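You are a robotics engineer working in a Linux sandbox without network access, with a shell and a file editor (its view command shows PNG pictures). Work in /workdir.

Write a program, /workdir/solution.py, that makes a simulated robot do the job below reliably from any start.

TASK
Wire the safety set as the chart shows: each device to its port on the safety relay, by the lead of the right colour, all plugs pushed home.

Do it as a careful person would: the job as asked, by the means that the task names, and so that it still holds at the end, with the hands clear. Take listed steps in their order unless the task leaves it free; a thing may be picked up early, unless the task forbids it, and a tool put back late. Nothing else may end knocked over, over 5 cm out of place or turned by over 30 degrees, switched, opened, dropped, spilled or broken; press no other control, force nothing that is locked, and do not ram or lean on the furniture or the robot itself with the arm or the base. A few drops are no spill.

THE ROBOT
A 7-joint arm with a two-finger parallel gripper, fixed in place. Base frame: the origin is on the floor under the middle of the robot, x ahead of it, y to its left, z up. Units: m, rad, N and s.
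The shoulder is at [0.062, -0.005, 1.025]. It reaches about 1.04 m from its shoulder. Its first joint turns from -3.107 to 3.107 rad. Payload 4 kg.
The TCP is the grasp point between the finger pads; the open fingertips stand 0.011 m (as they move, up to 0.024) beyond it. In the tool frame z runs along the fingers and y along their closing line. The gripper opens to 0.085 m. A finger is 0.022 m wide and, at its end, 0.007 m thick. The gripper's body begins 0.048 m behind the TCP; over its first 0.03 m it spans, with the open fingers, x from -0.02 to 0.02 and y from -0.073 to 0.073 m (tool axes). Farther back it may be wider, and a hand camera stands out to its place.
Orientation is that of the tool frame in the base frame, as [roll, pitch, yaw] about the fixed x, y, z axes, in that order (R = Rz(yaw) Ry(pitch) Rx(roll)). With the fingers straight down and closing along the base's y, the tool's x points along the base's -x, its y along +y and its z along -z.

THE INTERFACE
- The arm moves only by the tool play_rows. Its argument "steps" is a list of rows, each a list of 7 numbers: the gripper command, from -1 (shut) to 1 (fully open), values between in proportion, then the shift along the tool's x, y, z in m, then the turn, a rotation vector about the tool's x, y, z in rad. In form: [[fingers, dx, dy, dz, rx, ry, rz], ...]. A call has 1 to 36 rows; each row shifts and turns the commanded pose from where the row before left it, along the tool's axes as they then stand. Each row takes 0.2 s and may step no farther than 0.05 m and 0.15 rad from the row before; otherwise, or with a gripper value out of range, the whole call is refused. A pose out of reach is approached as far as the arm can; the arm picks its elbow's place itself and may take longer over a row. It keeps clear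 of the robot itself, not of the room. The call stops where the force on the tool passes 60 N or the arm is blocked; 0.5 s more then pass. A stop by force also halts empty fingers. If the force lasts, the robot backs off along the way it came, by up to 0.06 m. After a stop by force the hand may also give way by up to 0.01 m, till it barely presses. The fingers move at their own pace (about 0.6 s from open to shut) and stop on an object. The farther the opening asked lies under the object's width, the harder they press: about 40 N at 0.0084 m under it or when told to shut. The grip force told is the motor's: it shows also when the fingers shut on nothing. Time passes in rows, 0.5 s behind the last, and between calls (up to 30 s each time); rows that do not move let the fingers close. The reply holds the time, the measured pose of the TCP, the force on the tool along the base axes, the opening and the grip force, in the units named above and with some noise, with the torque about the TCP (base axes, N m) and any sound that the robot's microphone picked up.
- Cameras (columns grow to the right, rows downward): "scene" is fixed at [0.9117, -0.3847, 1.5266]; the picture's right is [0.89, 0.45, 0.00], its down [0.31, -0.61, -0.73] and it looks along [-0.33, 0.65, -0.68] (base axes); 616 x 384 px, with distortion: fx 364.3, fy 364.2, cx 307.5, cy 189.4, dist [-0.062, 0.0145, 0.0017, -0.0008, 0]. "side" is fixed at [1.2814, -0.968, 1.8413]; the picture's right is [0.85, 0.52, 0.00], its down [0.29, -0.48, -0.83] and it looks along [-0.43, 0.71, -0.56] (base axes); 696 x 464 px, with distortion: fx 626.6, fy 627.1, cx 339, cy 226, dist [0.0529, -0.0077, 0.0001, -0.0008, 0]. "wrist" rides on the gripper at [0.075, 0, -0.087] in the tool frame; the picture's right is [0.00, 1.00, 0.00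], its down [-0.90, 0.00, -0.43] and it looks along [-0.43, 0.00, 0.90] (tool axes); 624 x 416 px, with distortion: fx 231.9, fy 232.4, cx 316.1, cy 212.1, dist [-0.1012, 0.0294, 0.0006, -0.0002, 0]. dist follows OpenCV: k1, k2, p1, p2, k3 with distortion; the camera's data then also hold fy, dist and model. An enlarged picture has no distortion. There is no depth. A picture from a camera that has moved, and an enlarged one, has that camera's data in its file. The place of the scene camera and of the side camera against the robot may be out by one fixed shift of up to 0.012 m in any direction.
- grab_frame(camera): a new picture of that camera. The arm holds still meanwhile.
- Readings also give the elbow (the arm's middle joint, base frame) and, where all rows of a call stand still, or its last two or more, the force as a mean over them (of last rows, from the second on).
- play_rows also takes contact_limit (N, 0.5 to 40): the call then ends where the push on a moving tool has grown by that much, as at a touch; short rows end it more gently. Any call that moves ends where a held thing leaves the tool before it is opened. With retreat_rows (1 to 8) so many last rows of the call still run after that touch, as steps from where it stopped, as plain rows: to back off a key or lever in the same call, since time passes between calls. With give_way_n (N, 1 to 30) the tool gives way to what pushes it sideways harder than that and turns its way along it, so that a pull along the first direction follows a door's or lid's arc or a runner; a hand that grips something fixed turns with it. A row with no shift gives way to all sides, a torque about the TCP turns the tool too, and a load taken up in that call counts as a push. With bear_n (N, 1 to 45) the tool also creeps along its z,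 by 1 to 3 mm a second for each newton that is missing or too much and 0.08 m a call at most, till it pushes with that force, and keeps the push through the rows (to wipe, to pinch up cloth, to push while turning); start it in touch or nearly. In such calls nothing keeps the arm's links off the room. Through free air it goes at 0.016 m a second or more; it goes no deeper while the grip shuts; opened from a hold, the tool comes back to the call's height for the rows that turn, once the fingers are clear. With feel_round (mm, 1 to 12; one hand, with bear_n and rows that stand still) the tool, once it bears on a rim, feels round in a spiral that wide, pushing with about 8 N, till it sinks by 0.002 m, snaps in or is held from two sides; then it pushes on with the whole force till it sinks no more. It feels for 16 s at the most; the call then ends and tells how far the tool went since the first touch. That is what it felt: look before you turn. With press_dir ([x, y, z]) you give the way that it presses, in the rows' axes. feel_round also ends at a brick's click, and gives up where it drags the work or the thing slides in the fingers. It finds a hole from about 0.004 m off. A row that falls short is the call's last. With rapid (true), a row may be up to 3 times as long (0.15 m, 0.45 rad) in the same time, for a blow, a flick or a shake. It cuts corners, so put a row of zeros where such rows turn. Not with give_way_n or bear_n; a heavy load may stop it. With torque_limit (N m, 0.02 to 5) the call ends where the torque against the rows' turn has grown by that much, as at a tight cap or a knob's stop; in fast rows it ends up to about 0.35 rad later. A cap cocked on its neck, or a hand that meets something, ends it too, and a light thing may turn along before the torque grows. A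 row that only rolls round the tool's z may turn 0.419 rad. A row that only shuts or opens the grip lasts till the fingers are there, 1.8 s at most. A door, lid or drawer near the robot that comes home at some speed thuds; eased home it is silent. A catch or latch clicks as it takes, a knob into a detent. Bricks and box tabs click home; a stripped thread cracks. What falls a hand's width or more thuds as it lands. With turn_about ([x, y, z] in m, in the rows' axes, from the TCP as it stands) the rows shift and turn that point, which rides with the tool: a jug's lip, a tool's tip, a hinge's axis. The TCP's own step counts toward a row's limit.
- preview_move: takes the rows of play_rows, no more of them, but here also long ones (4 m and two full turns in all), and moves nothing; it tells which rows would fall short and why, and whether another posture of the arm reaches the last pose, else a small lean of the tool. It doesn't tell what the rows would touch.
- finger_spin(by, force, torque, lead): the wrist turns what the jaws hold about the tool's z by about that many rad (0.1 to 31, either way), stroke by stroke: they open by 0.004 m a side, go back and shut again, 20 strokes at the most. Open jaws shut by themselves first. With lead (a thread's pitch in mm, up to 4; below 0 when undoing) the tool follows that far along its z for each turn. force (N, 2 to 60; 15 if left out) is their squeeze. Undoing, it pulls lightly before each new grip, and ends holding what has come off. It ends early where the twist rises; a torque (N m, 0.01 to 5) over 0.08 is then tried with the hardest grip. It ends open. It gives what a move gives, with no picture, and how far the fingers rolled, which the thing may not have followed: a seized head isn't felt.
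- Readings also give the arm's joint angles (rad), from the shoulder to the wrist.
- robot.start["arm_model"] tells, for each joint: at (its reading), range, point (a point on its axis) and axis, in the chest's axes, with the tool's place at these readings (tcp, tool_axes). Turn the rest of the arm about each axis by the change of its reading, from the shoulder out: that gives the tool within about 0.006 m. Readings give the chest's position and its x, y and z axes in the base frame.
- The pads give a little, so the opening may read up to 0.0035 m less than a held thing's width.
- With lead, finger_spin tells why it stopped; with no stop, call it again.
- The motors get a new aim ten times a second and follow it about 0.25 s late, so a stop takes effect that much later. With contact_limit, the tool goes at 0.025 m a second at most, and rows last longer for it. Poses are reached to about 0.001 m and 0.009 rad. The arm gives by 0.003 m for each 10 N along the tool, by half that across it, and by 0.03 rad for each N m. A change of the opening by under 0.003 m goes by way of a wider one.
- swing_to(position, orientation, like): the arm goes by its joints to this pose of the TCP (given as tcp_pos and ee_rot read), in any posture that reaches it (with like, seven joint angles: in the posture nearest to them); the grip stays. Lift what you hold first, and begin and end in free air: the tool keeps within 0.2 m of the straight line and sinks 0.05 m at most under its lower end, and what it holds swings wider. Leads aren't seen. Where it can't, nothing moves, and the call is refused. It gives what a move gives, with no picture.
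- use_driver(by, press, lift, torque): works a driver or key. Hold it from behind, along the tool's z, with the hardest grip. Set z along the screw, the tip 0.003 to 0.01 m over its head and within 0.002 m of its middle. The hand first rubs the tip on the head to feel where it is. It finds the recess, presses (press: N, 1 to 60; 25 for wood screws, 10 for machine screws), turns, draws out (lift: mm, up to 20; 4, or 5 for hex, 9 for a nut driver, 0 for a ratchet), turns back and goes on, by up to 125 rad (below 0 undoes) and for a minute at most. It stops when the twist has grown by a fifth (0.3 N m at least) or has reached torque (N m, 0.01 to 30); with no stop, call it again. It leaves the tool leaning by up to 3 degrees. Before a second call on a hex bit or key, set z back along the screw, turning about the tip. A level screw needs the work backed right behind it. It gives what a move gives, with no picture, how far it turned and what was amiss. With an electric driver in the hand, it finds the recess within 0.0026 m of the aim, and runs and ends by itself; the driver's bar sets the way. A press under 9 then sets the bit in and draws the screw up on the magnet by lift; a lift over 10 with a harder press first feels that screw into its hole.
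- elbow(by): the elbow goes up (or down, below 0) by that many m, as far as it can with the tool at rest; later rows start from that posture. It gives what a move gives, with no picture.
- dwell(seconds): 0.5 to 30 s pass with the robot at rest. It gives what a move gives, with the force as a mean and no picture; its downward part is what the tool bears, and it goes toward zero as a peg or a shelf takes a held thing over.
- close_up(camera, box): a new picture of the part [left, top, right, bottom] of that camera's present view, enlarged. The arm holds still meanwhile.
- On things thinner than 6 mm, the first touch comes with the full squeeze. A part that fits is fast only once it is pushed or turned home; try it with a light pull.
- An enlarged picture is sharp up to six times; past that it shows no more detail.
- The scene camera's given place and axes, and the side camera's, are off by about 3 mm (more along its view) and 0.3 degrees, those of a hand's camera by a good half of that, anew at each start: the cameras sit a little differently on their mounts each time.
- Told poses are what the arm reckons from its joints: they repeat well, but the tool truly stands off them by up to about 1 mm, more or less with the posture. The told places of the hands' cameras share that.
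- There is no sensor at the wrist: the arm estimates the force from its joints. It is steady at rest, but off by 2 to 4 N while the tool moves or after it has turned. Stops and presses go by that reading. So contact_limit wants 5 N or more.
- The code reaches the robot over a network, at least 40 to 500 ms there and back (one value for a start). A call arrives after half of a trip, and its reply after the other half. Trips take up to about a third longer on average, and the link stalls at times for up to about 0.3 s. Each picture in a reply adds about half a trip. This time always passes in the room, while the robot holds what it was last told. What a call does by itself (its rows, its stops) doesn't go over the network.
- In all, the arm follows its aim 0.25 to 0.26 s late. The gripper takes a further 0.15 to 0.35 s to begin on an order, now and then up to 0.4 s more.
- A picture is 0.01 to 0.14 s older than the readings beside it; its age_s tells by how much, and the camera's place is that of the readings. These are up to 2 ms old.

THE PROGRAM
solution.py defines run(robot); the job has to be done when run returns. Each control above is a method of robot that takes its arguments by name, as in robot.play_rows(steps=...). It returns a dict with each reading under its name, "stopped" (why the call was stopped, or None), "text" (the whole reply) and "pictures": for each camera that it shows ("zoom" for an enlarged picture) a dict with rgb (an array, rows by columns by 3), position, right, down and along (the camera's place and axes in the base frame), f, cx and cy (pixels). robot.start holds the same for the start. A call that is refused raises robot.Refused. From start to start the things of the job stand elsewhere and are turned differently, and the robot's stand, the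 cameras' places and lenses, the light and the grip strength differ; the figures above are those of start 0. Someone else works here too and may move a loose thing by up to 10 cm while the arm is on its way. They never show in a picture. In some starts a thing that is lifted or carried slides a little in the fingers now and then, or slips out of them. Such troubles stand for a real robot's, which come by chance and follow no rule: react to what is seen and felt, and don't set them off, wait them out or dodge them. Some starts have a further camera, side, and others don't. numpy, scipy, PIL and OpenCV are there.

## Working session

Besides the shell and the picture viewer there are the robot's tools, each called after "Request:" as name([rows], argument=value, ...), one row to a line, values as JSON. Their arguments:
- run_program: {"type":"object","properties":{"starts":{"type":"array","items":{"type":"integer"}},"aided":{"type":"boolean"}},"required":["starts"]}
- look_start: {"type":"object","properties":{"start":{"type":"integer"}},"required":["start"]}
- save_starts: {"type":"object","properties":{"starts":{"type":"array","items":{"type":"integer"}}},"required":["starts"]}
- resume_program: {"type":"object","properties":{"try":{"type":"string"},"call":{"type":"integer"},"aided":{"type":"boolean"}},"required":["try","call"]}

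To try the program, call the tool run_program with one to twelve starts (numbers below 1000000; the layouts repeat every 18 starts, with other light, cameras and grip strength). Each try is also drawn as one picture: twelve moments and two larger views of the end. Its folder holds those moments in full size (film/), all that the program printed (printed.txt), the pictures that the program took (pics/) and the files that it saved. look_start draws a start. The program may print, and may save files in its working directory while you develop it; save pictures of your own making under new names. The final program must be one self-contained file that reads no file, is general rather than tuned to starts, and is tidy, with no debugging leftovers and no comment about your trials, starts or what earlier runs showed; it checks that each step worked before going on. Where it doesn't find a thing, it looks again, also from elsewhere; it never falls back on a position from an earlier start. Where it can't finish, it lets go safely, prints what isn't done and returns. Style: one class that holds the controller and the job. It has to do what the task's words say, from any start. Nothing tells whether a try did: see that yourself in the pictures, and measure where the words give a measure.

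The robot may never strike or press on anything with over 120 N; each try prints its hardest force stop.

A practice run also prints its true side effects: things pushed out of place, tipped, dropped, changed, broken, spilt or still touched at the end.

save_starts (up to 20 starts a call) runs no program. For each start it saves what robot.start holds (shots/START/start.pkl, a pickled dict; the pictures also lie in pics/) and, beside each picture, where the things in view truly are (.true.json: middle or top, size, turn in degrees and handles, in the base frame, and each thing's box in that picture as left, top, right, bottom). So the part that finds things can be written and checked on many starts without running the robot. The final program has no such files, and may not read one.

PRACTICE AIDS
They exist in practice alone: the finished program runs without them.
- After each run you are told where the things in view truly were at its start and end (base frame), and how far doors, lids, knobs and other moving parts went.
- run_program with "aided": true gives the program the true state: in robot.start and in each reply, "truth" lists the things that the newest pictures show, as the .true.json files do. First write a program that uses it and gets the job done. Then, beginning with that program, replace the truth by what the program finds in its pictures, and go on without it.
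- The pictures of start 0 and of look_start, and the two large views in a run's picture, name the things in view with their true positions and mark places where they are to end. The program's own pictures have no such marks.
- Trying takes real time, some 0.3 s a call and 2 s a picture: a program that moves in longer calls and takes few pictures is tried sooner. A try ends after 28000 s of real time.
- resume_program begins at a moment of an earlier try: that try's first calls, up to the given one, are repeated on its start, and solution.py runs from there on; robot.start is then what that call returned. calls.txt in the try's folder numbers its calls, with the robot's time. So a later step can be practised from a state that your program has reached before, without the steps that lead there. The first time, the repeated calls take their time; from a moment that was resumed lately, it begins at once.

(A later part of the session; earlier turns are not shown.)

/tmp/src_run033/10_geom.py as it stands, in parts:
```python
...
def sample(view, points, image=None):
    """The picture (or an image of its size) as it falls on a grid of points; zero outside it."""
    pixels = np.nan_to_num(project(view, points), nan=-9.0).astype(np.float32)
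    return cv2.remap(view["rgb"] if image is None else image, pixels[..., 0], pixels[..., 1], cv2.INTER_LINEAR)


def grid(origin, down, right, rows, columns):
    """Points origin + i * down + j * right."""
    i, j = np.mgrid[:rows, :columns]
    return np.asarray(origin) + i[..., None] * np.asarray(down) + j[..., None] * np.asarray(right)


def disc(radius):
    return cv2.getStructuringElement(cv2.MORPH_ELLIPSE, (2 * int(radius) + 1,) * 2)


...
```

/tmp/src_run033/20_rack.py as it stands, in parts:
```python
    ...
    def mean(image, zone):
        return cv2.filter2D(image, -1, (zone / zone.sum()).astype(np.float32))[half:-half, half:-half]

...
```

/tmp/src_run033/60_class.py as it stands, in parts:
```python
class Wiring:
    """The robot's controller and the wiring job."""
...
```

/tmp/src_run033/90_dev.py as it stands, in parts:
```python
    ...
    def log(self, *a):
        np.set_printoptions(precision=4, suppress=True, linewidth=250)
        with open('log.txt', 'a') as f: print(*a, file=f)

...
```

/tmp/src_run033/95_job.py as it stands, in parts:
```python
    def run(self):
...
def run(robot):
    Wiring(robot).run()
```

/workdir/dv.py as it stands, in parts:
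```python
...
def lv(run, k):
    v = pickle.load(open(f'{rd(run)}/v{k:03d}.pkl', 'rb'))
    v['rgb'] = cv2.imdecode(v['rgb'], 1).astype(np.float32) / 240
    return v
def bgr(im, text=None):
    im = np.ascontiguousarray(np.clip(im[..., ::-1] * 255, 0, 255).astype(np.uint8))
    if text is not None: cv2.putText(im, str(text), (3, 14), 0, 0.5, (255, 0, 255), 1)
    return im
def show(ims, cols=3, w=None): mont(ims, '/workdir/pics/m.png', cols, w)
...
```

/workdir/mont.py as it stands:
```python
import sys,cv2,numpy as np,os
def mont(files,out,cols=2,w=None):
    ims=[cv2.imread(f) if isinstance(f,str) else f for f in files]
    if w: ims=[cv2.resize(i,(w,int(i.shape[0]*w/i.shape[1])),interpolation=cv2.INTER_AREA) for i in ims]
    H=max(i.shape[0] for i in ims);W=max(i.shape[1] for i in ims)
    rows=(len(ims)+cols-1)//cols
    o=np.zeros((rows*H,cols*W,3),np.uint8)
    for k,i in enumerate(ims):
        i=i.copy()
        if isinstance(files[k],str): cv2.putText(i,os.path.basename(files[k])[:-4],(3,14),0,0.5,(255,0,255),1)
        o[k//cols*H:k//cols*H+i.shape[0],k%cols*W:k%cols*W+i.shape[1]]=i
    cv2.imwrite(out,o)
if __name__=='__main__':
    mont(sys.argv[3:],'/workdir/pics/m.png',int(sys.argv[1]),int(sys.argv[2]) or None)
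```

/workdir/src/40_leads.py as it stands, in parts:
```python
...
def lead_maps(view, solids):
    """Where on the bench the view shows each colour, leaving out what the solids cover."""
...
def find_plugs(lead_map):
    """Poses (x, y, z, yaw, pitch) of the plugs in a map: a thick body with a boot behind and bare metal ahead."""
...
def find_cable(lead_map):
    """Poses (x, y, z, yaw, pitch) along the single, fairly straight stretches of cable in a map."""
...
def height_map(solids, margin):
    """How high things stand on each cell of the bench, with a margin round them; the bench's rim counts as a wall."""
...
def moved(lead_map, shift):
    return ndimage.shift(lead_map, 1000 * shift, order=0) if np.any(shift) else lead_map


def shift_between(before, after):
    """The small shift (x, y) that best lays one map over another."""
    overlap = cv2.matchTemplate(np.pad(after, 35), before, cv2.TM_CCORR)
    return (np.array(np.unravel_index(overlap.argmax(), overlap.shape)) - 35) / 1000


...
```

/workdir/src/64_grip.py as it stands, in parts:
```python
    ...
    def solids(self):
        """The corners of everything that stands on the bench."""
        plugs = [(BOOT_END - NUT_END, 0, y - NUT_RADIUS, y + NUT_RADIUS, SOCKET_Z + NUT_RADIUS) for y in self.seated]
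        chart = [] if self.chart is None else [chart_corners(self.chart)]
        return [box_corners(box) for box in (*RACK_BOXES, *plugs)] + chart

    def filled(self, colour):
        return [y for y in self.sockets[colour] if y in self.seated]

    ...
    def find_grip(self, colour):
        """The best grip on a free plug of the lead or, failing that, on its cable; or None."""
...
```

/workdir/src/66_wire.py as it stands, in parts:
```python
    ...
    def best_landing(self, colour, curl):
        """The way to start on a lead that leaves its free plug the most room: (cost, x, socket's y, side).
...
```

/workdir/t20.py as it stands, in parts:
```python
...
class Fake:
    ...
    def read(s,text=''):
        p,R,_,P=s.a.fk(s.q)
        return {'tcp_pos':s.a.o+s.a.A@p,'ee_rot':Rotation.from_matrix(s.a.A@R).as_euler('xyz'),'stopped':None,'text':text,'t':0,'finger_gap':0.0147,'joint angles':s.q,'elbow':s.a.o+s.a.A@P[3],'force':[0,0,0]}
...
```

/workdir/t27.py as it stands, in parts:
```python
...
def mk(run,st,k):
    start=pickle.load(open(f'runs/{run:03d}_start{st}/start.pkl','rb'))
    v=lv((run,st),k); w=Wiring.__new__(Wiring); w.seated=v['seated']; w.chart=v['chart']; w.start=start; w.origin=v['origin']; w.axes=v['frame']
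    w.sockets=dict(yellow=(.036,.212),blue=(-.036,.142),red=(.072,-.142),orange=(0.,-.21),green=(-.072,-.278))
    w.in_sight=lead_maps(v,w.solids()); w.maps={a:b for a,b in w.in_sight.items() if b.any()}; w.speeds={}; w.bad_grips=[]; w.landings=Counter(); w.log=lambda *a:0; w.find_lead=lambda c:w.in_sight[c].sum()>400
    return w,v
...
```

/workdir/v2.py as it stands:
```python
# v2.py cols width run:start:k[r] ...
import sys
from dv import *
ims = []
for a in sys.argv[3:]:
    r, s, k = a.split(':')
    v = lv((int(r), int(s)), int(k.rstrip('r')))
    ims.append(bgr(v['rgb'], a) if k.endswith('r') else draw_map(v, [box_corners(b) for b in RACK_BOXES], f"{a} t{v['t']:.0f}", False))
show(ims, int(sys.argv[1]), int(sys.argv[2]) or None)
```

```bash
cd /workdir && for rs in "26 80" "26 98" "28 116" "28 134" "30 224"; do echo "== $rs"; W=230 ./L $rs | grep -E "^[0-9]+ (yellow|green)" | awk '/NOGRIP$/{n++; if(n>2) next} {print}' | head -9; done; ls runs | grep -E "^02[2-5]" | awk -F'start' '{if($2%18==8) print}'; python3 v2.py 2 660 35:314:94 35:314:99 35:314:100r 35:314:102
```

```text
== 26 80
569 yellow: pick(0.11,-0.43,0.2 t0.3 cable0.064 c0.9) ~~ ~3.2 ~3.2 park([-0.08 0.44] -0.59 0.98) slide#105yellow:[0.0038,-0.0052]
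658 yellow: pick(0.19,0.23,5.6 o38 cable0.089 c-1.0) ~8.6 ~14.8 h1.4 first(-0.1 0.036 1.0 1.0) h0.9 push-0.7
722 yellow: NOGRIP pull(0.036) !!743  heard: pop first(-0.1 0.212 -1.0 1.0) h-0.5 push-0.0
783 yellow: NOGRIP pull(0.212) !!805  heard: pop first(-0.1 0.036 1.0 1.45) h-0.4 push-0.4
845 green: pick(0.07,-0.47,6.2 t0.2 cable0.079 c-1.0) ~~ ~3.2 ~3.2 park([-0.08 0.44] -0.59 0.97)
926 green: pick(0.17,0.28,-0.9 c-1.0) #135 first(-0.1 -0.072 -1.0 0.0) h0.4 push-0.6
983 green: NOGRIP pull(-0.072) !!1001  heard: pop first(-0.1 -0.072 -1.0 0.45) h-0.2 push-0.9
1034 green: pick(-0.07,-0.25,5.8 t0.4 cable0.144 c1.0) ~~ ~3.2 ~3.2 aside [-0.1268 -0.1816]
1108 yellow: pick(-0.20,0.33,2.1 c1.0) #150 second(0.212) h0.8 push-0.3
== 26 98
663 yellow: pick(0.11,-0.43,0.2 t0.3 cable0.059 c0.8) ~3.2 ~3.2 ~3.5 ~14.7 h7.4 ~14.7 h5.7 first(-0.1 0.036 1.0 0.0) h5.7 push2.3(no snap) push0.8(no snap) h5.3 push0.4
776 yellow: pick(-0.08,0.28,1.2 c-0.3) #136 second(0.212) h0.9 push-0.2
832 green: pick(0.14,-0.48,-0.1 t0.4 c-1.0) #146 first(-0.1 -0.072 -1.0 0.0) h-2.8 push-0.7
901 green: pick(-0.08,-0.34,-1.3 c0.2) #154 second(-0.278) h-0.8 push-0.8
== 28 116
763 green: pick(0.12,-0.48,-0.1 t0.4 c-1.0) #107 first(-0.1 -0.072 -1.0 0.0) h-0.6 push-0.4 slide#112yellow:[0.0067,0.0015]
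832 yellow: NOGRIP
841 green: NOGRIP pull(-0.072) !!863  heard: pop first(-0.1 -0.072 -1.0 0.45) h0.2 push-1.1
906 green: pick(-0.10,-0.23,5.7 cable0.084 c1.0) ~3.1 ~2.7 ~15.3 h12.5 ~15.0 h-0.3 second(-0.278) h-0.5 push-0.9
969 yellow: NOGRIP
1383 yellow: NOGRIP END 1397.0 ['yellow'] {'orange': (0), 'red': (1), 'blue': (4), 'green': np.i
== 28 134
536 yellow: pick(0.16,-0.40,0.5 o22 t0.2 c1.0) #97 first(-0.1 0.036 1.0 0.0) h-0.2 push-0.8
597 yellow: pick(-0.09,0.19,0.4 cable0.139 c-1.0) ~3.5 ~3.5 ~2.9 ~15.2 h14.9 ~14.7 h8.1 ~14.7 h14.1 ~14.7 h3.6 second(0.212) h4. push-0.9
667 green: pick(0.09,-0.48,0.0 t0.3 cable0.134 c-1.0) ~~ ~3.3 ~3.3 park([-0.14 0.35] 0.0 1.72)
763 green: pick(0.16,0.34,-0.4 c-1.0) #123 first(-0.1 -0.072 -1.0 0.0) h-0.1 push-0.8
817 green: pick(-0.09,-0.24,5.7 t0.1 cable0.149 c1.0) ~2.9 ~2.9 ~2.9 ~14.7 h22.6 ~14.7 h2.4 second(-0.278) h2.7 push-1.0 END 904.0 [] {'orange': (0), 'red': (1), 'blue': (0), 'yellow': (0),
== 30 224
598 yellow: pick(0.16,-0.40,0.5 o22 t0.2 c1.0) #94 missed 0.0
637 yellow: pick(0.17,-0.40,0.5 o22 t0.2 c1.0) #99 missed 0.0
674 yellow: pick(0.11,-0.43,0.3 t0.3 cable0.059 c0.9) missed 0.0
712 green: pick(0.12,-0.48,-0.1 t0.4 c-1.0) #109 missed 0.0
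746 green: pick(0.12,-0.48,-0.1 t0.4 c-1.0) #114 fit0.74 missed 0.0
781 green: pick(-0.02,-0.46,6.2 cable0.134 c-1.0) missed 0.0
912 yellow: pick(0.11,-0.43,0.3 t0.3 cable0.06 c0.9) missed 0.0
950 yellow: pick(0.13,-0.42,0.3 t0.4 cable0.044 c0.7) missed 0.0
986 yellow: pick(0.13,-0.42,0.3 t0.4 cable0.044 c0.8) missed 0.0
023_start44
024_start62
025_start26
```

View /workdir/pics/m.png

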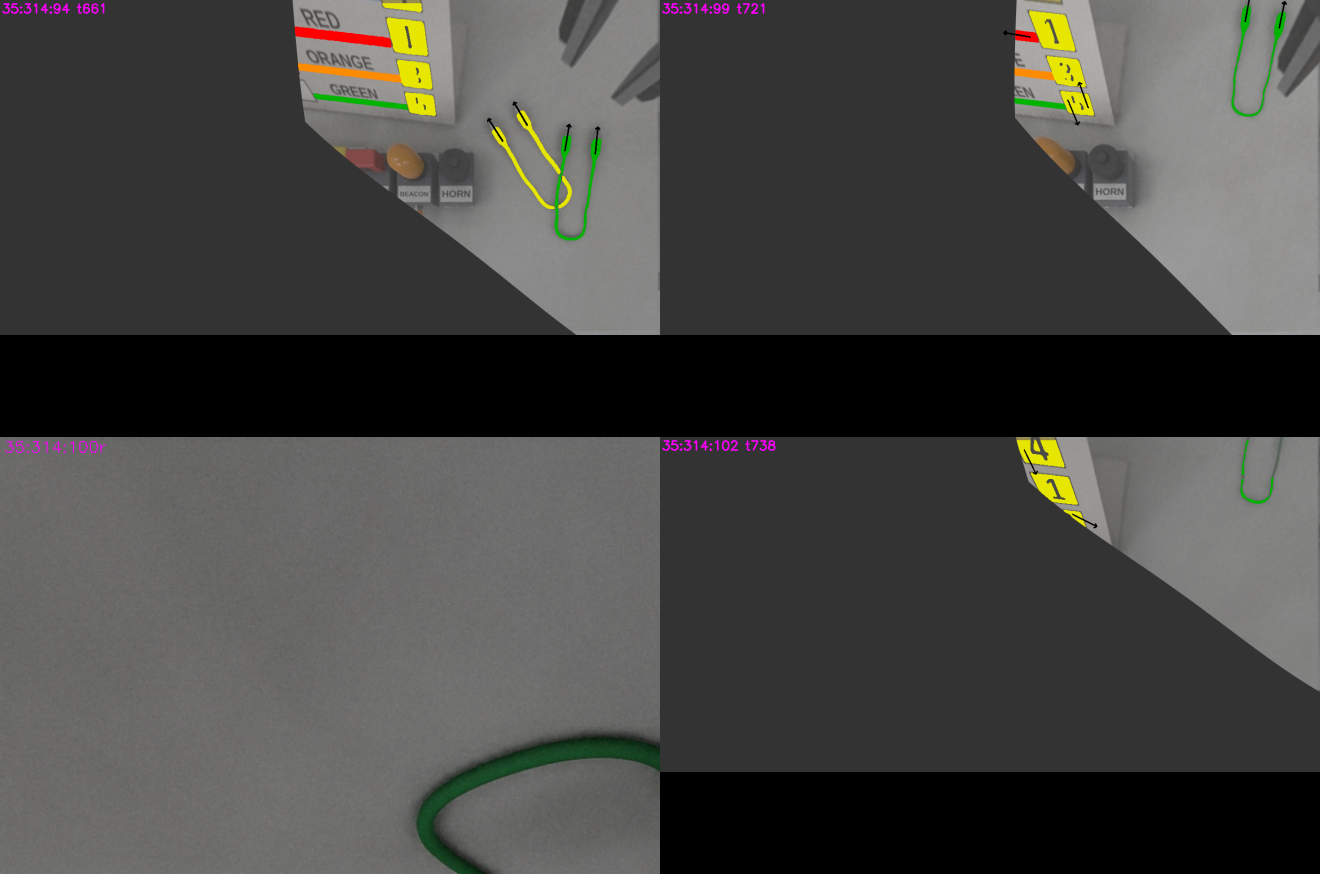

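```bash
cd /workdir && grep -n -A9 "^watch 99" runs/035_start314/log.txt | cut -c1-170; echo; awk '/^pick 7[0-9][0-9].* green/{f=1} f{print} /^STEP 81/{if(f) exit}' runs/035_start296/log.txt | cut -c1-330 | grep -v "^  stroke" | head -32
```

```text
322:watch 99 721.3 [ 0.05 -0.5 ] ['green'] {'green': array([ 0.0048, -0.0014])}
323-STEP 721.3 green 
324-grip 721.3 green True
325-pick 721.3 green [ 0.2222 -0.5512  0.0021  5.4979] 0.038 0.7 0.0 0.0 -0.192 0.0 -5.476 -2.978
326-  . 99 727.8 [ 0.2082 -0.5367  0.3083] err [-0.1  0.6 -1.7] ang [-0.781  0.616 -0.598] F [1.6 1.6 3.1] gap 0.0376 J [ 0.   1.2 -0.8  0.3 -2.1 -0.9 -0.3]
327-  . 99 730.9 [ 0.2087 -0.5373  0.0681] err [ 0.4 -0.   2.6] ang [-0.787  0.494 -0.496] F [-0.1  1.1  2.6] gap 0.0376 J [ 0.   1.5 -0.8  0.3 -2.1 -0.8 -0.4]
328-  not there 100 [ 0.2509 -0.5455  0.0021  1.9937  0.    ]
329-  . 100 733.9 [ 0.2084 -0.5375  0.309 ] err [-0.2 -0.2 -1. ] ang [-0.791  0.616 -0.593] F [-0.5  2.5  3.2] gap 0.0376 J [ 0.   1.2 -0.8  0.3 -2.1 -0.9 -0.3]
330-  . 100 736.4 [ 0.1431 -0.4258  0.3089] err [-0.6 -1.  -1.1] ang [-0.622  0.385 -0.275] F [-0.8  1.8  0.6] gap 0.0376 J [ 0.1  1.1 -0.9  0.3 -2.2 -1.4 -0.1]
331-watch 102 738.5 [ 0.3  -0.54] ['green'] {'green': array([ 0.0048, -0.001 ])}

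pick 729.5 green [ 0.1202 -0.479   0.0021  6.2494] 0.028 0.4 0.0 0.0 0.129 -1.0 3.142 0.0
  . 117 733.4 [ 0.1096 -0.4794  0.3096] err [-0.3 -0.7 -0.4] ang [-0.039  0.535 -0.134] F [-0.8  1.6  0.3] gap 0.0283 J [-0.1  1.1 -1.   0.3 -2.4 -1.4  0.6]
  . 117 735.1 [ 0.1094 -0.4793  0.31  ] err None ang [-0.041  0.535 -0.135] F [-0.8  1.2 -0.6] gap 0.0283 J [-0.1  1.1 -1.   0.3 -2.4 -1.4  0.6]
  elbow 1.07 1.03
  . 117 737.5 [ 0.1105 -0.4786  0.0665] err [0.5 0.1 0. ] ang [-0.03   0.4   -0.012] F [-0.1  0.8 -0.5] gap 0.0283 J [-0.1  1.4 -1.   0.3 -2.4 -1.2  0.6]
  . 118 739.4 [ 0.1096 -0.4808  0.0443] err [-0.3 -0.4 -0.2] ang [-0.03   0.4   -0.012] F [-1.8  0.3 -0.9] gap 0.0283 J [-0.1  1.4 -1.   0.4 -2.4 -1.2  0.7]
  . 118 741.1 [ 0.11   -0.4808  0.0265] err [ 0.1 -0.4  0. ] ang [-0.039  0.398 -0.016] F [ 1.3 -0.2  0. ] gap 0.0283 J [-0.2  1.5 -1.   0.4 -2.4 -1.1  0.6]
  . 118 743.0 [ 0.11   -0.4808  0.0267] err [0.  0.  0.2] ang [-0.039  0.398 -0.016] F [ 1.3 -0.5 -0.5] gap 0.0023 J [-0.2  1.5 -1.   0.4 -2.4 -1.1  0.6]
  . 118 747.4 [ 0.1094 -0.4809  0.0267] err None ang [-0.04   0.398 -0.017] F [ 0.7  1.7 -0.3] gap 0.0023 J [-0.2  1.5 -1.   0.4 -2.4 -1.1  0.6]
  . 118 751.1 [ 0.1092 -0.4805  0.0269] err None ang [-0.037  0.398 -0.014] F [ 0.8 -0.5  0.7] gap 0.0023 J [-0.2  1.5 -1.   0.4 -2.4 -1.1  0.6]
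  . 118 754.7 [ 0.1095 -0.4803  0.0271] err None ang [-0.037  0.398 -0.014] F [ 1.9 -1.5  1.4] gap 0.0023 J [-0.2  1.5 -1.   0.4 -2.4 -1.1  0.6]
  . 118 758.5 [ 0.1096 -0.4807  0.0269] err None ang [-0.036  0.396 -0.016] F [0.4 0.3 1. ] gap 0.0028 J [-0.1  1.5 -1.   0.4 -2.4 -1.2  0.6]
  . 118 762.1 [ 0.1095 -0.4804  0.0271] err None ang [-0.036  0.4   -0.018] F [ 0.5 -0.4  2. ] gap 0.0023 J [-0.2  1.5 -1.   0.4 -2.4 -1.1  0.6]
  . 118 766.0 [ 0.1093 -0.4796  0.0265] err None ang [-0.037  0.4   -0.014] F [-0.1  0.   0. ] gap 0.0028 J [-0.2  1.5 -1.   0.4 -2.4 -1.1  0.6]
  . 118 769.6 [ 0.1098 -0.4805  0.0265] err None ang [-0.039  0.4   -0.014] F [1.1 0.2 1.1] gap 0.0028 J [-0.2  1.5 -1.   0.4 -2.4 -1.1  0.6]
  . 118 773.0 [ 0.1096 -0.4803  0.0265] err None ang [-0.039  0.401 -0.016] F [0.9 0.9 1.4] gap 0.0028 J [-0.2  1.5 -1.   0.4 -2.4 -1.1  0.6]
  . 118 776.6 [ 0.1088 -0.482   0.029 ] err None ang [-0.041  0.403 -0.018] F [-0.8 -0.5  3.4] gap 0.0028 J [-0.2  1.4 -1.   0.4 -2.4 -1.1  0.6]
  . 118 777.6 [ 0.101  -0.4834  0.0311] err None ang [-0.04   0.404 -0.029] F [-0.5 -1.3 -0.1] gap 0.0028 J [-0.2  1.4 -1.   0.5 -2.4 -1.1  0.6] stops so far: 1, the hardest at 60 N stopped in row 2: the force on the tool passed its limit at 60 N (the readings are from after the stop); the commanded pose is now the measured one
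  . 118 782.9 [-0.0994 -0.4662  0.4499] err [ 0.6  0.1 -0.1] ang [-0.039  0.423 -0.043] F [ 1.6  0.3 -0.2] gap 0.0028 J [-0.4  0.9 -1.1  0.3 -2.5 -1.8  0.7] stops so far: 1, the hardest at 60 N
park 782.9 green [-0.12  0.35] -0.2 1.72
  . 118 785.6 [-0.0992 -0.4662  0.4498] err None ang [-0.039  0.423 -0.04 ] F [ 1.1  1.1 -1.2] gap 0.0028 J [-0.4  0.8 -0.9  0.3 -2.7 -1.8  0.8] stops so far: 1, the hardest at 60 N
  elbow 1.07 0.89
  . 118 793.6 [0.1451 0.2965 0.3253] err [-0.2 -0.8 60.2] ang [2.941 0.19  0.076] F [ 3.2  1.2 -2.3] gap 0.0023 J [ 1.   1.  -1.2  0.3 -2.1 -1.8  2.4] stops so far: 1, the hardest at 60 N
  . 118 795.7 [0.1446 0.2965 0.263 ] err None ang [2.941 0.094 0.032] F [ 2.5  1.6 -0.6] gap 0.0023 J [ 1.   1.1 -1.2  0.3 -2.  -1.8  2.4] stops so far: 1, the hardest at 60 N
  . 118 801.1 [-0.1206  0.3496  0.0513] err [-0.6 -0.4  1.3] ang [ 2.948 -0.007  0.003] F [ 2.7  1.  -0.6] gap 0.0023 J [ 0.8  1.1 -1.2  1.6 -2.1 -1.2  1.4] stops so far: 1, the hardest at 60 N
  . 118 803.0 [-0.1191  0.3494  0.0356] err [ 1.4 -0.3  5.6] ang [ 2.948 -0.01   0.003] F [-1.3 -1.6  3.7] gap 0.0028 J [ 0.8  1.1 -1.1  1.6 -2.  -1.1  1.4] stops so far: 1, the hardest at 60 N stopped in row 6: the force on the tool changed by as much as was asked; the commanded pose now lies on the row's line, as far along as 
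  . 118 804.9 [-0.1192  0.3494  0.0346] err [-0.1  0.1 -1. ] ang [ 2.948 -0.01   0.003] F [-0.9 -0.6 -0.6] gap 0.0281 J [ 0.8  1.1 -1.1  1.6 -2.  -1.1  1.4] stops so far: 1, the hardest at 60 N
  . 118 806.4 [-0.119   0.3499  0.085 ] err [0.2 0.5 0.4] ang [ 2.948 -0.01   0.003] F [-1.4  0.3 -1.7] gap 0.0281 J [ 0.8  1.1 -1.2  1.6 -2.1 -1.2  1.5] stops so far: 1, the hardest at 60 N
  . 118 808.4 [-0.1203  0.3503  0.3107] err [-1.3  0.4  0.7] ang [ 2.949 -0.01   0.003] F [-0.6  0.9 -0.6] gap 0.0281 J [ 0.8  0.8 -1.4  1.2 -2.4 -1.7  1.7] stops so far: 1, the hardest at 60 N
  . 118 813.1 [0.0218 0.331  0.3091] err [ 0.7 -0.8 -0.9] ang [ 0.493 -0.001  0.001] F [-2.2 -1.1  1.6] gap 0.0281 J [ 1.   0.8 -0.8  0.7 -2.6 -1.7 -0.2] stops so far: 1, the hardest at 60 N
watch 120 814.9 [0.01 0.32] ['green'] 
STEP 814.9 green 
```

```bash
cd /workdir && cat > t34.py <<'E'
import glob,re,numpy as np
med={0.212:-.6,0.142:-.6,0.036:-.5,-0.036:-.4,0.072:-.3,0.0:-.6,-0.072:-.5,-0.142:-.5,-0.21:-.6,-0.278:-.7}
for runs in (['028','030','033'],['035']):
  G={}
  for d in sorted(sum((glob.glob(f'runs/{r}_start*') for r in runs),[])):
    L=open(d+'/log.txt').read().splitlines(); ps=[]
    for n,l in enumerate(L):
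        if 'push c y' in l: ps.append((float(l.split()[4]),l.split()[5]=='True',float(re.search(r'ang \[([^]]*)\]',L[n-1]).group(1).split()[1])))
        if l.strip().startswith('standout') and ps:
            y=float(l.split()[3]); o=float(l.split()[4])-med[y]
            if ps[0][1] and np.isfinite(o): G.setdefault((ps[0][0]>=-0.1,ps[0][2]>0.15,len(ps)),[]).append(o)
            ps=[]
  for k,v in sorted(G.items()): print(runs,'short>=-0.1,tilted,pushes',k,len(v),'mean %.2f'%np.mean(v),'top',np.round(sorted(v)[-5:],1))
E
python3 t34.py; cat > t35.py <<'E'
from t27 import *
import time
w,v=mk(35,314,99); v2=lv((35,314),100)
for f,n in ((lambda:lead_maps(v2,w.solids()),'maps'),(lambda:find_cable(w.in_sight['green']),'cable'),(lambda:moved(w.in_sight['green'],np.array([.01,.01])),'moved'),(lambda:height_map(w.solids(),0.005),'heights'),(lambda:find_plugs(w.in_sight['green']),'plugs'),(lambda:w.best_landing('green',0),'landing')):
    t=time.process_time(); f(); print(n,round(time.process_time()-t,3))
w.speeds={'green':np.array([.0048,-.0014])}
t=time.process_time(); print(w.find_grip('green')); print(time.process_time()-t)
import cProfile,pstats
cProfile.run("w.find_grip('green')",'/tmp/p'); pstats.Stats('/tmp/p').sort_stats('cumtime').print_stats(12)
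E
python3 t35.py | cut -c1-150
```

```text
['028', '030', '033'] short>=-0.1,tilted,pushes (False, False, 1) 299 mean -0.02 top [0.6 0.7 0.8 0.8 0.9]
['028', '030', '033'] short>=-0.1,tilted,pushes (False, True, 1) 21 mean -0.00 top [0.3 0.5 0.5 0.8 0.9]
['028', '030', '033'] short>=-0.1,tilted,pushes (True, False, 1) 57 mean 0.22 top [0.6 0.6 0.6 0.6 1. ]
['028', '030', '033'] short>=-0.1,tilted,pushes (True, True, 1) 13 mean 0.78 top [1.  1.3 1.4 1.5 1.7]
['035'] short>=-0.1,tilted,pushes (False, False, 1) 66 mean 0.10 top [0.5 0.6 0.6 0.7 1.1]
['035'] short>=-0.1,tilted,pushes (False, True, 1) 14 mean 0.11 top [0.3 0.5 0.5 0.7 1. ]
['035'] short>=-0.1,tilted,pushes (True, False, 1) 6 mean 0.13 top [-0.2  0.   0.4  0.4  0.5]
['035'] short>=-0.1,tilted,pushes (True, False, 2) 28 mean 0.42 top [0.6 0.6 0.9 1.  1. ]
['035'] short>=-0.1,tilted,pushes (True, True, 2) 5 mean 0.28 top [-0.3 -0.1  0.   0.2  1.6]
maps 0.402
cable 0.065
moved 0.013
heights 0.007
plugs 0.066
landing 0.017
Grip(part=array([ 0.2222, -0.5513,  0.0021,  5.4982,  0.    ]), opening=0.038, tilt=np.float64(0.7), roll=0, floor=0, tail=-0.192, curl=0, lie=np.floa
3.9584322159999994
Wed Dec 23 13:56:52 2026    /tmp/p

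         1790882 function calls in 5.237 seconds

   Ordered by: cumulative time
   List reduced from 229 to 12 due to restriction <12>

   ncalls  tottime  percall  cumtime  percall filename:lineno(function)
        1    0.000    0.000    5.242    5.242 {built-in method builtins.exec}
        1    0.004    0.004    5.242    5.242 <string>:1(<module>)
        1    0.023    0.023    5.238    5.238 /workdir/solution.py:1089(find_grip)
        2    0.063    0.032    4.082    2.041 /workdir/solution.py:1079(best_grip)
    19560    0.034    0.000    3.878    0.000 /workdir/solution.py:1067(fits)
    19560    0.444    0.000    2.441    0.000 /workdir/solution.py:1058(grip_pose)
    39142    0.432    0.000    1.720    0.000 /workdir/solution.py:107(tool_axes)
    19577    0.253    0.000    1.398    0.000 /workdir/solution.py:744(reaches)
    19560    0.170    0.000    0.963    0.000 /workdir/solution.py:733(pose)
    78285    0.813    0.000    0.813    0.000 {Rodrigues}
    19563    0.043    0.000    0.585    0.000 /workdir/solution.py:729(middle_yaw)
```

```bash
cd /workdir && cat > v3.py <<'E'
# v3.py run start x0 x1 y0 y1 cols k... : cropped top views
from dv import *
run,st=int(sys.argv[1]),int(sys.argv[2]); x0,x1,y0,y1=map(float,sys.argv[3:7]); ims=[]
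for k in sys.argv[8:]:
    v=lv((run,st),int(k)); im=bgr(sample(v,grid([x1,y1,0.006],[-.001,0,0],[0,-.001,0],int((x1-x0)*1000),int((y1-y0)*1000))),f"{k} t{v['t']:.0f}"); ims.append(im)
show(ims,int(sys.argv[7]),1400//int(sys.argv[7]))
E
python3 v3.py 35 278 -0.05 0.45 0.1 0.6 6 127 128 130 131 133 134 136 137 139 140 142 143; cp pics/m.png pics/m1.png;  python3 v3.py 35 303 -0.2 0.45 0.05 0.6 6 100 101 103 104 106 107 115 116 145 146 148 149 151 152 153 154 155 156
```

```text
(no output)
```

View /workdir/pics/m1.png

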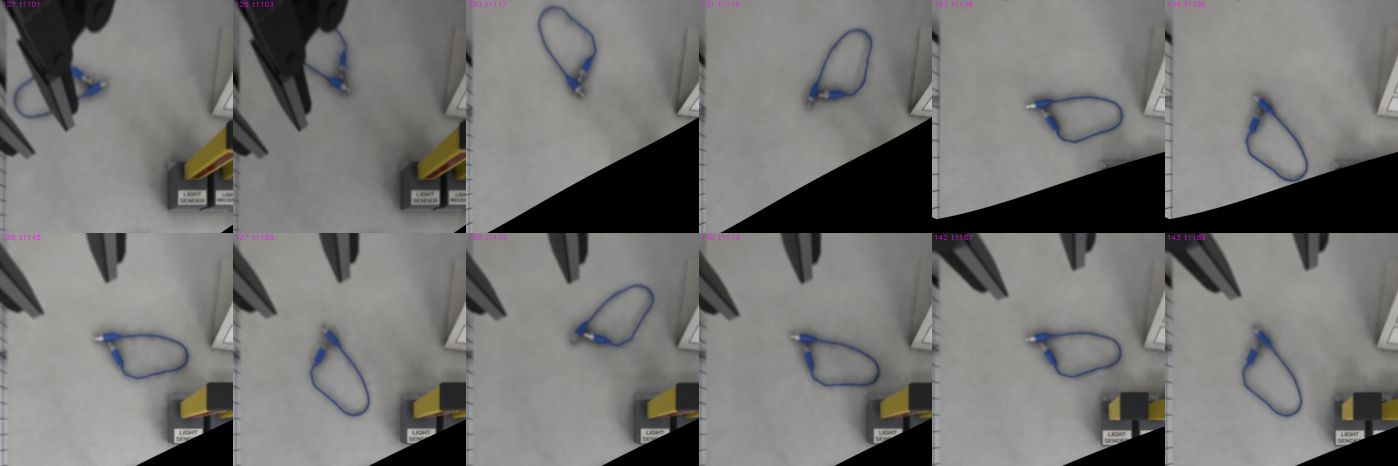

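View /workdir/pics/m.png

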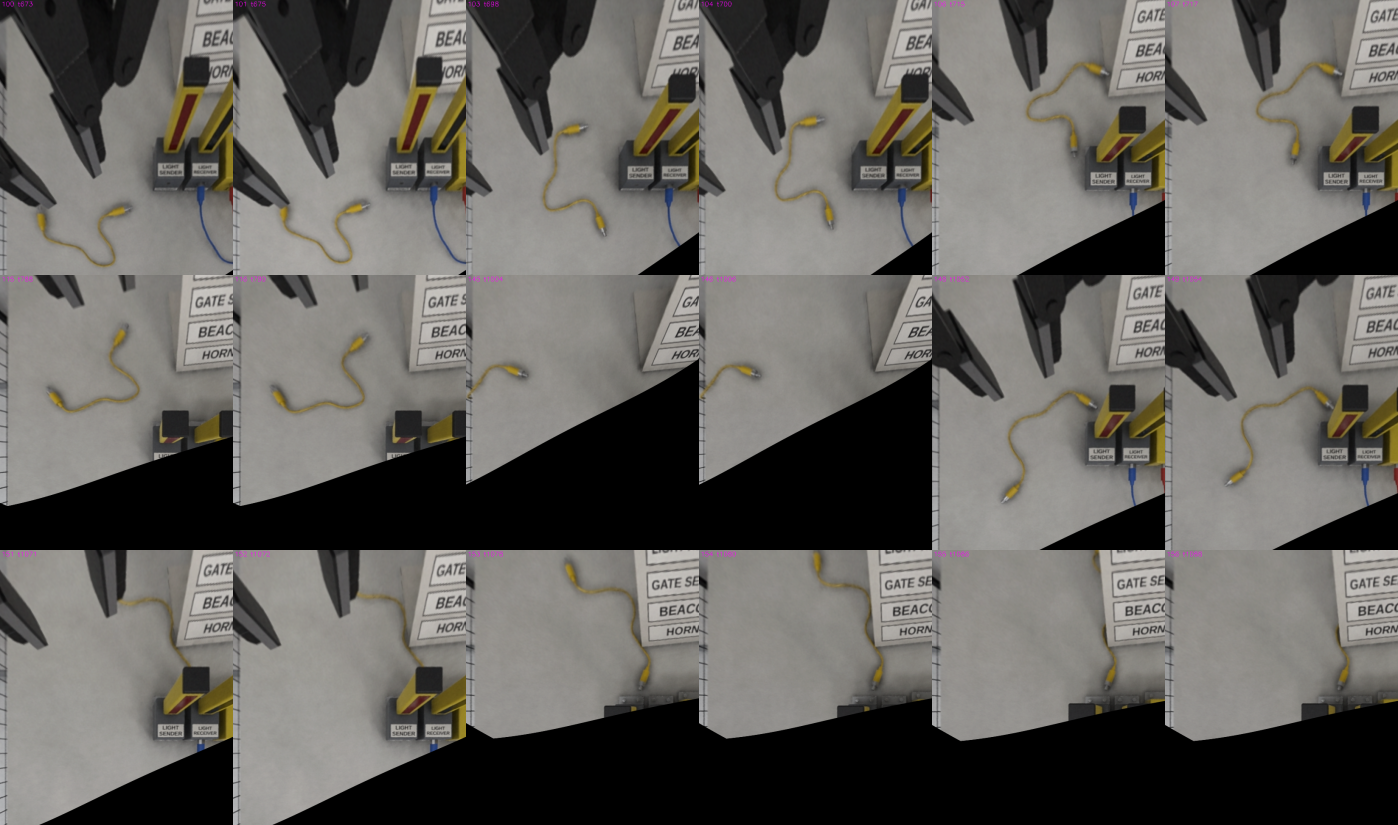

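```bash
cd /workdir && cat > t36.py <<'E'
from dv import *
import re
from multiprocessing import Pool
def one(d):
    run,st=int(d[5:8]),int(d.split('start')[1]); out=[]
    for l in open(d+'/log.txt'):
        if l.startswith('watch'):
            k=int(l.split()[1]); a,b=lv((run,st),k-1),lv((run,st),k)
            if b['t']>1100: break
            w=Wiring.__new__(Wiring); w.seated=b['seated']; w.chart=b['chart']
            w.sockets=dict(yellow=(.036,.212),blue=(-.036,.142),red=(.072,-.142),orange=(0.,-.21),green=(-.072,-.278))
            names=[c for c in re.findall(r"'(\w+)'",l.split('{')[0]) if not w.filled(c)]
            if not names: continue
            A,B=lead_maps(a,w.solids()),lead_maps(b,w.solids())
            for c in names:
                if B[c].sum()>400:
                    new=(B[c]&(1-cv2.dilate(A[c],disc(2)))).sum(); gone=(A[c]&(1-cv2.dilate(B[c],disc(2)))).sum()
                    out.append((st,k,c,int(B[c].sum()),np.linalg.norm(shift_between(A[c],B[c]))*1000,int(new),int(gone)))
    return out
R=sum(Pool(6).map(one,sorted(glob.glob('runs/035_start*'))),[])
still=[r for r in R if r[4]<=2.5]
print(len(R),len(still),np.percentile([min(r[5:]) for r in still],[50,90,95,98,100]))
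for r in sorted(still,key=lambda r:-min(r[5:]))[:12]: print(r)
print('sliding',sorted(min(r[5:]) for r in R if r[4]>2.5))
E
time python3 t36.py
```

```text
525 502 [   0.      0.      0.     16.96 1403.  ]
(303, 107, 'yellow', 4617, np.float64(2.0), 1403, 1442)
(270, 58, 'red', 3030, np.float64(2.23606797749979), 436, 481)
(314, 185, 'green', 563, np.float64(0.0), 85, 130)
(314, 193, 'green', 861, np.float64(0.0), 66, 90)
(314, 199, 'green', 644, np.float64(0.0), 76, 58)
(314, 147, 'green', 906, np.float64(0.0), 124, 34)
(332, 20, 'orange', 3735, np.float64(0.0), 47, 27)
(314, 104, 'green', 547, np.float64(0.0), 21, 98)
(314, 167, 'green', 837, np.float64(0.0), 22, 21)
(314, 171, 'green', 657, np.float64(0.0), 18, 36)
(278, 24, 'green', 2379, np.float64(0.0), 35, 17)
(314, 195, 'green', 887, np.float64(0.0), 15, 33)
sliding [73, 307, 308, 452, 458, 527, 689, 747, 836, 1045, 1171, 1211, 1223, 1281, 1766, 1932, 2283, 2332, 2554, 2807, 2830, 2920, 2979]
real	2m26.243s
user	4m13.397s
sys	0m21.779s
```

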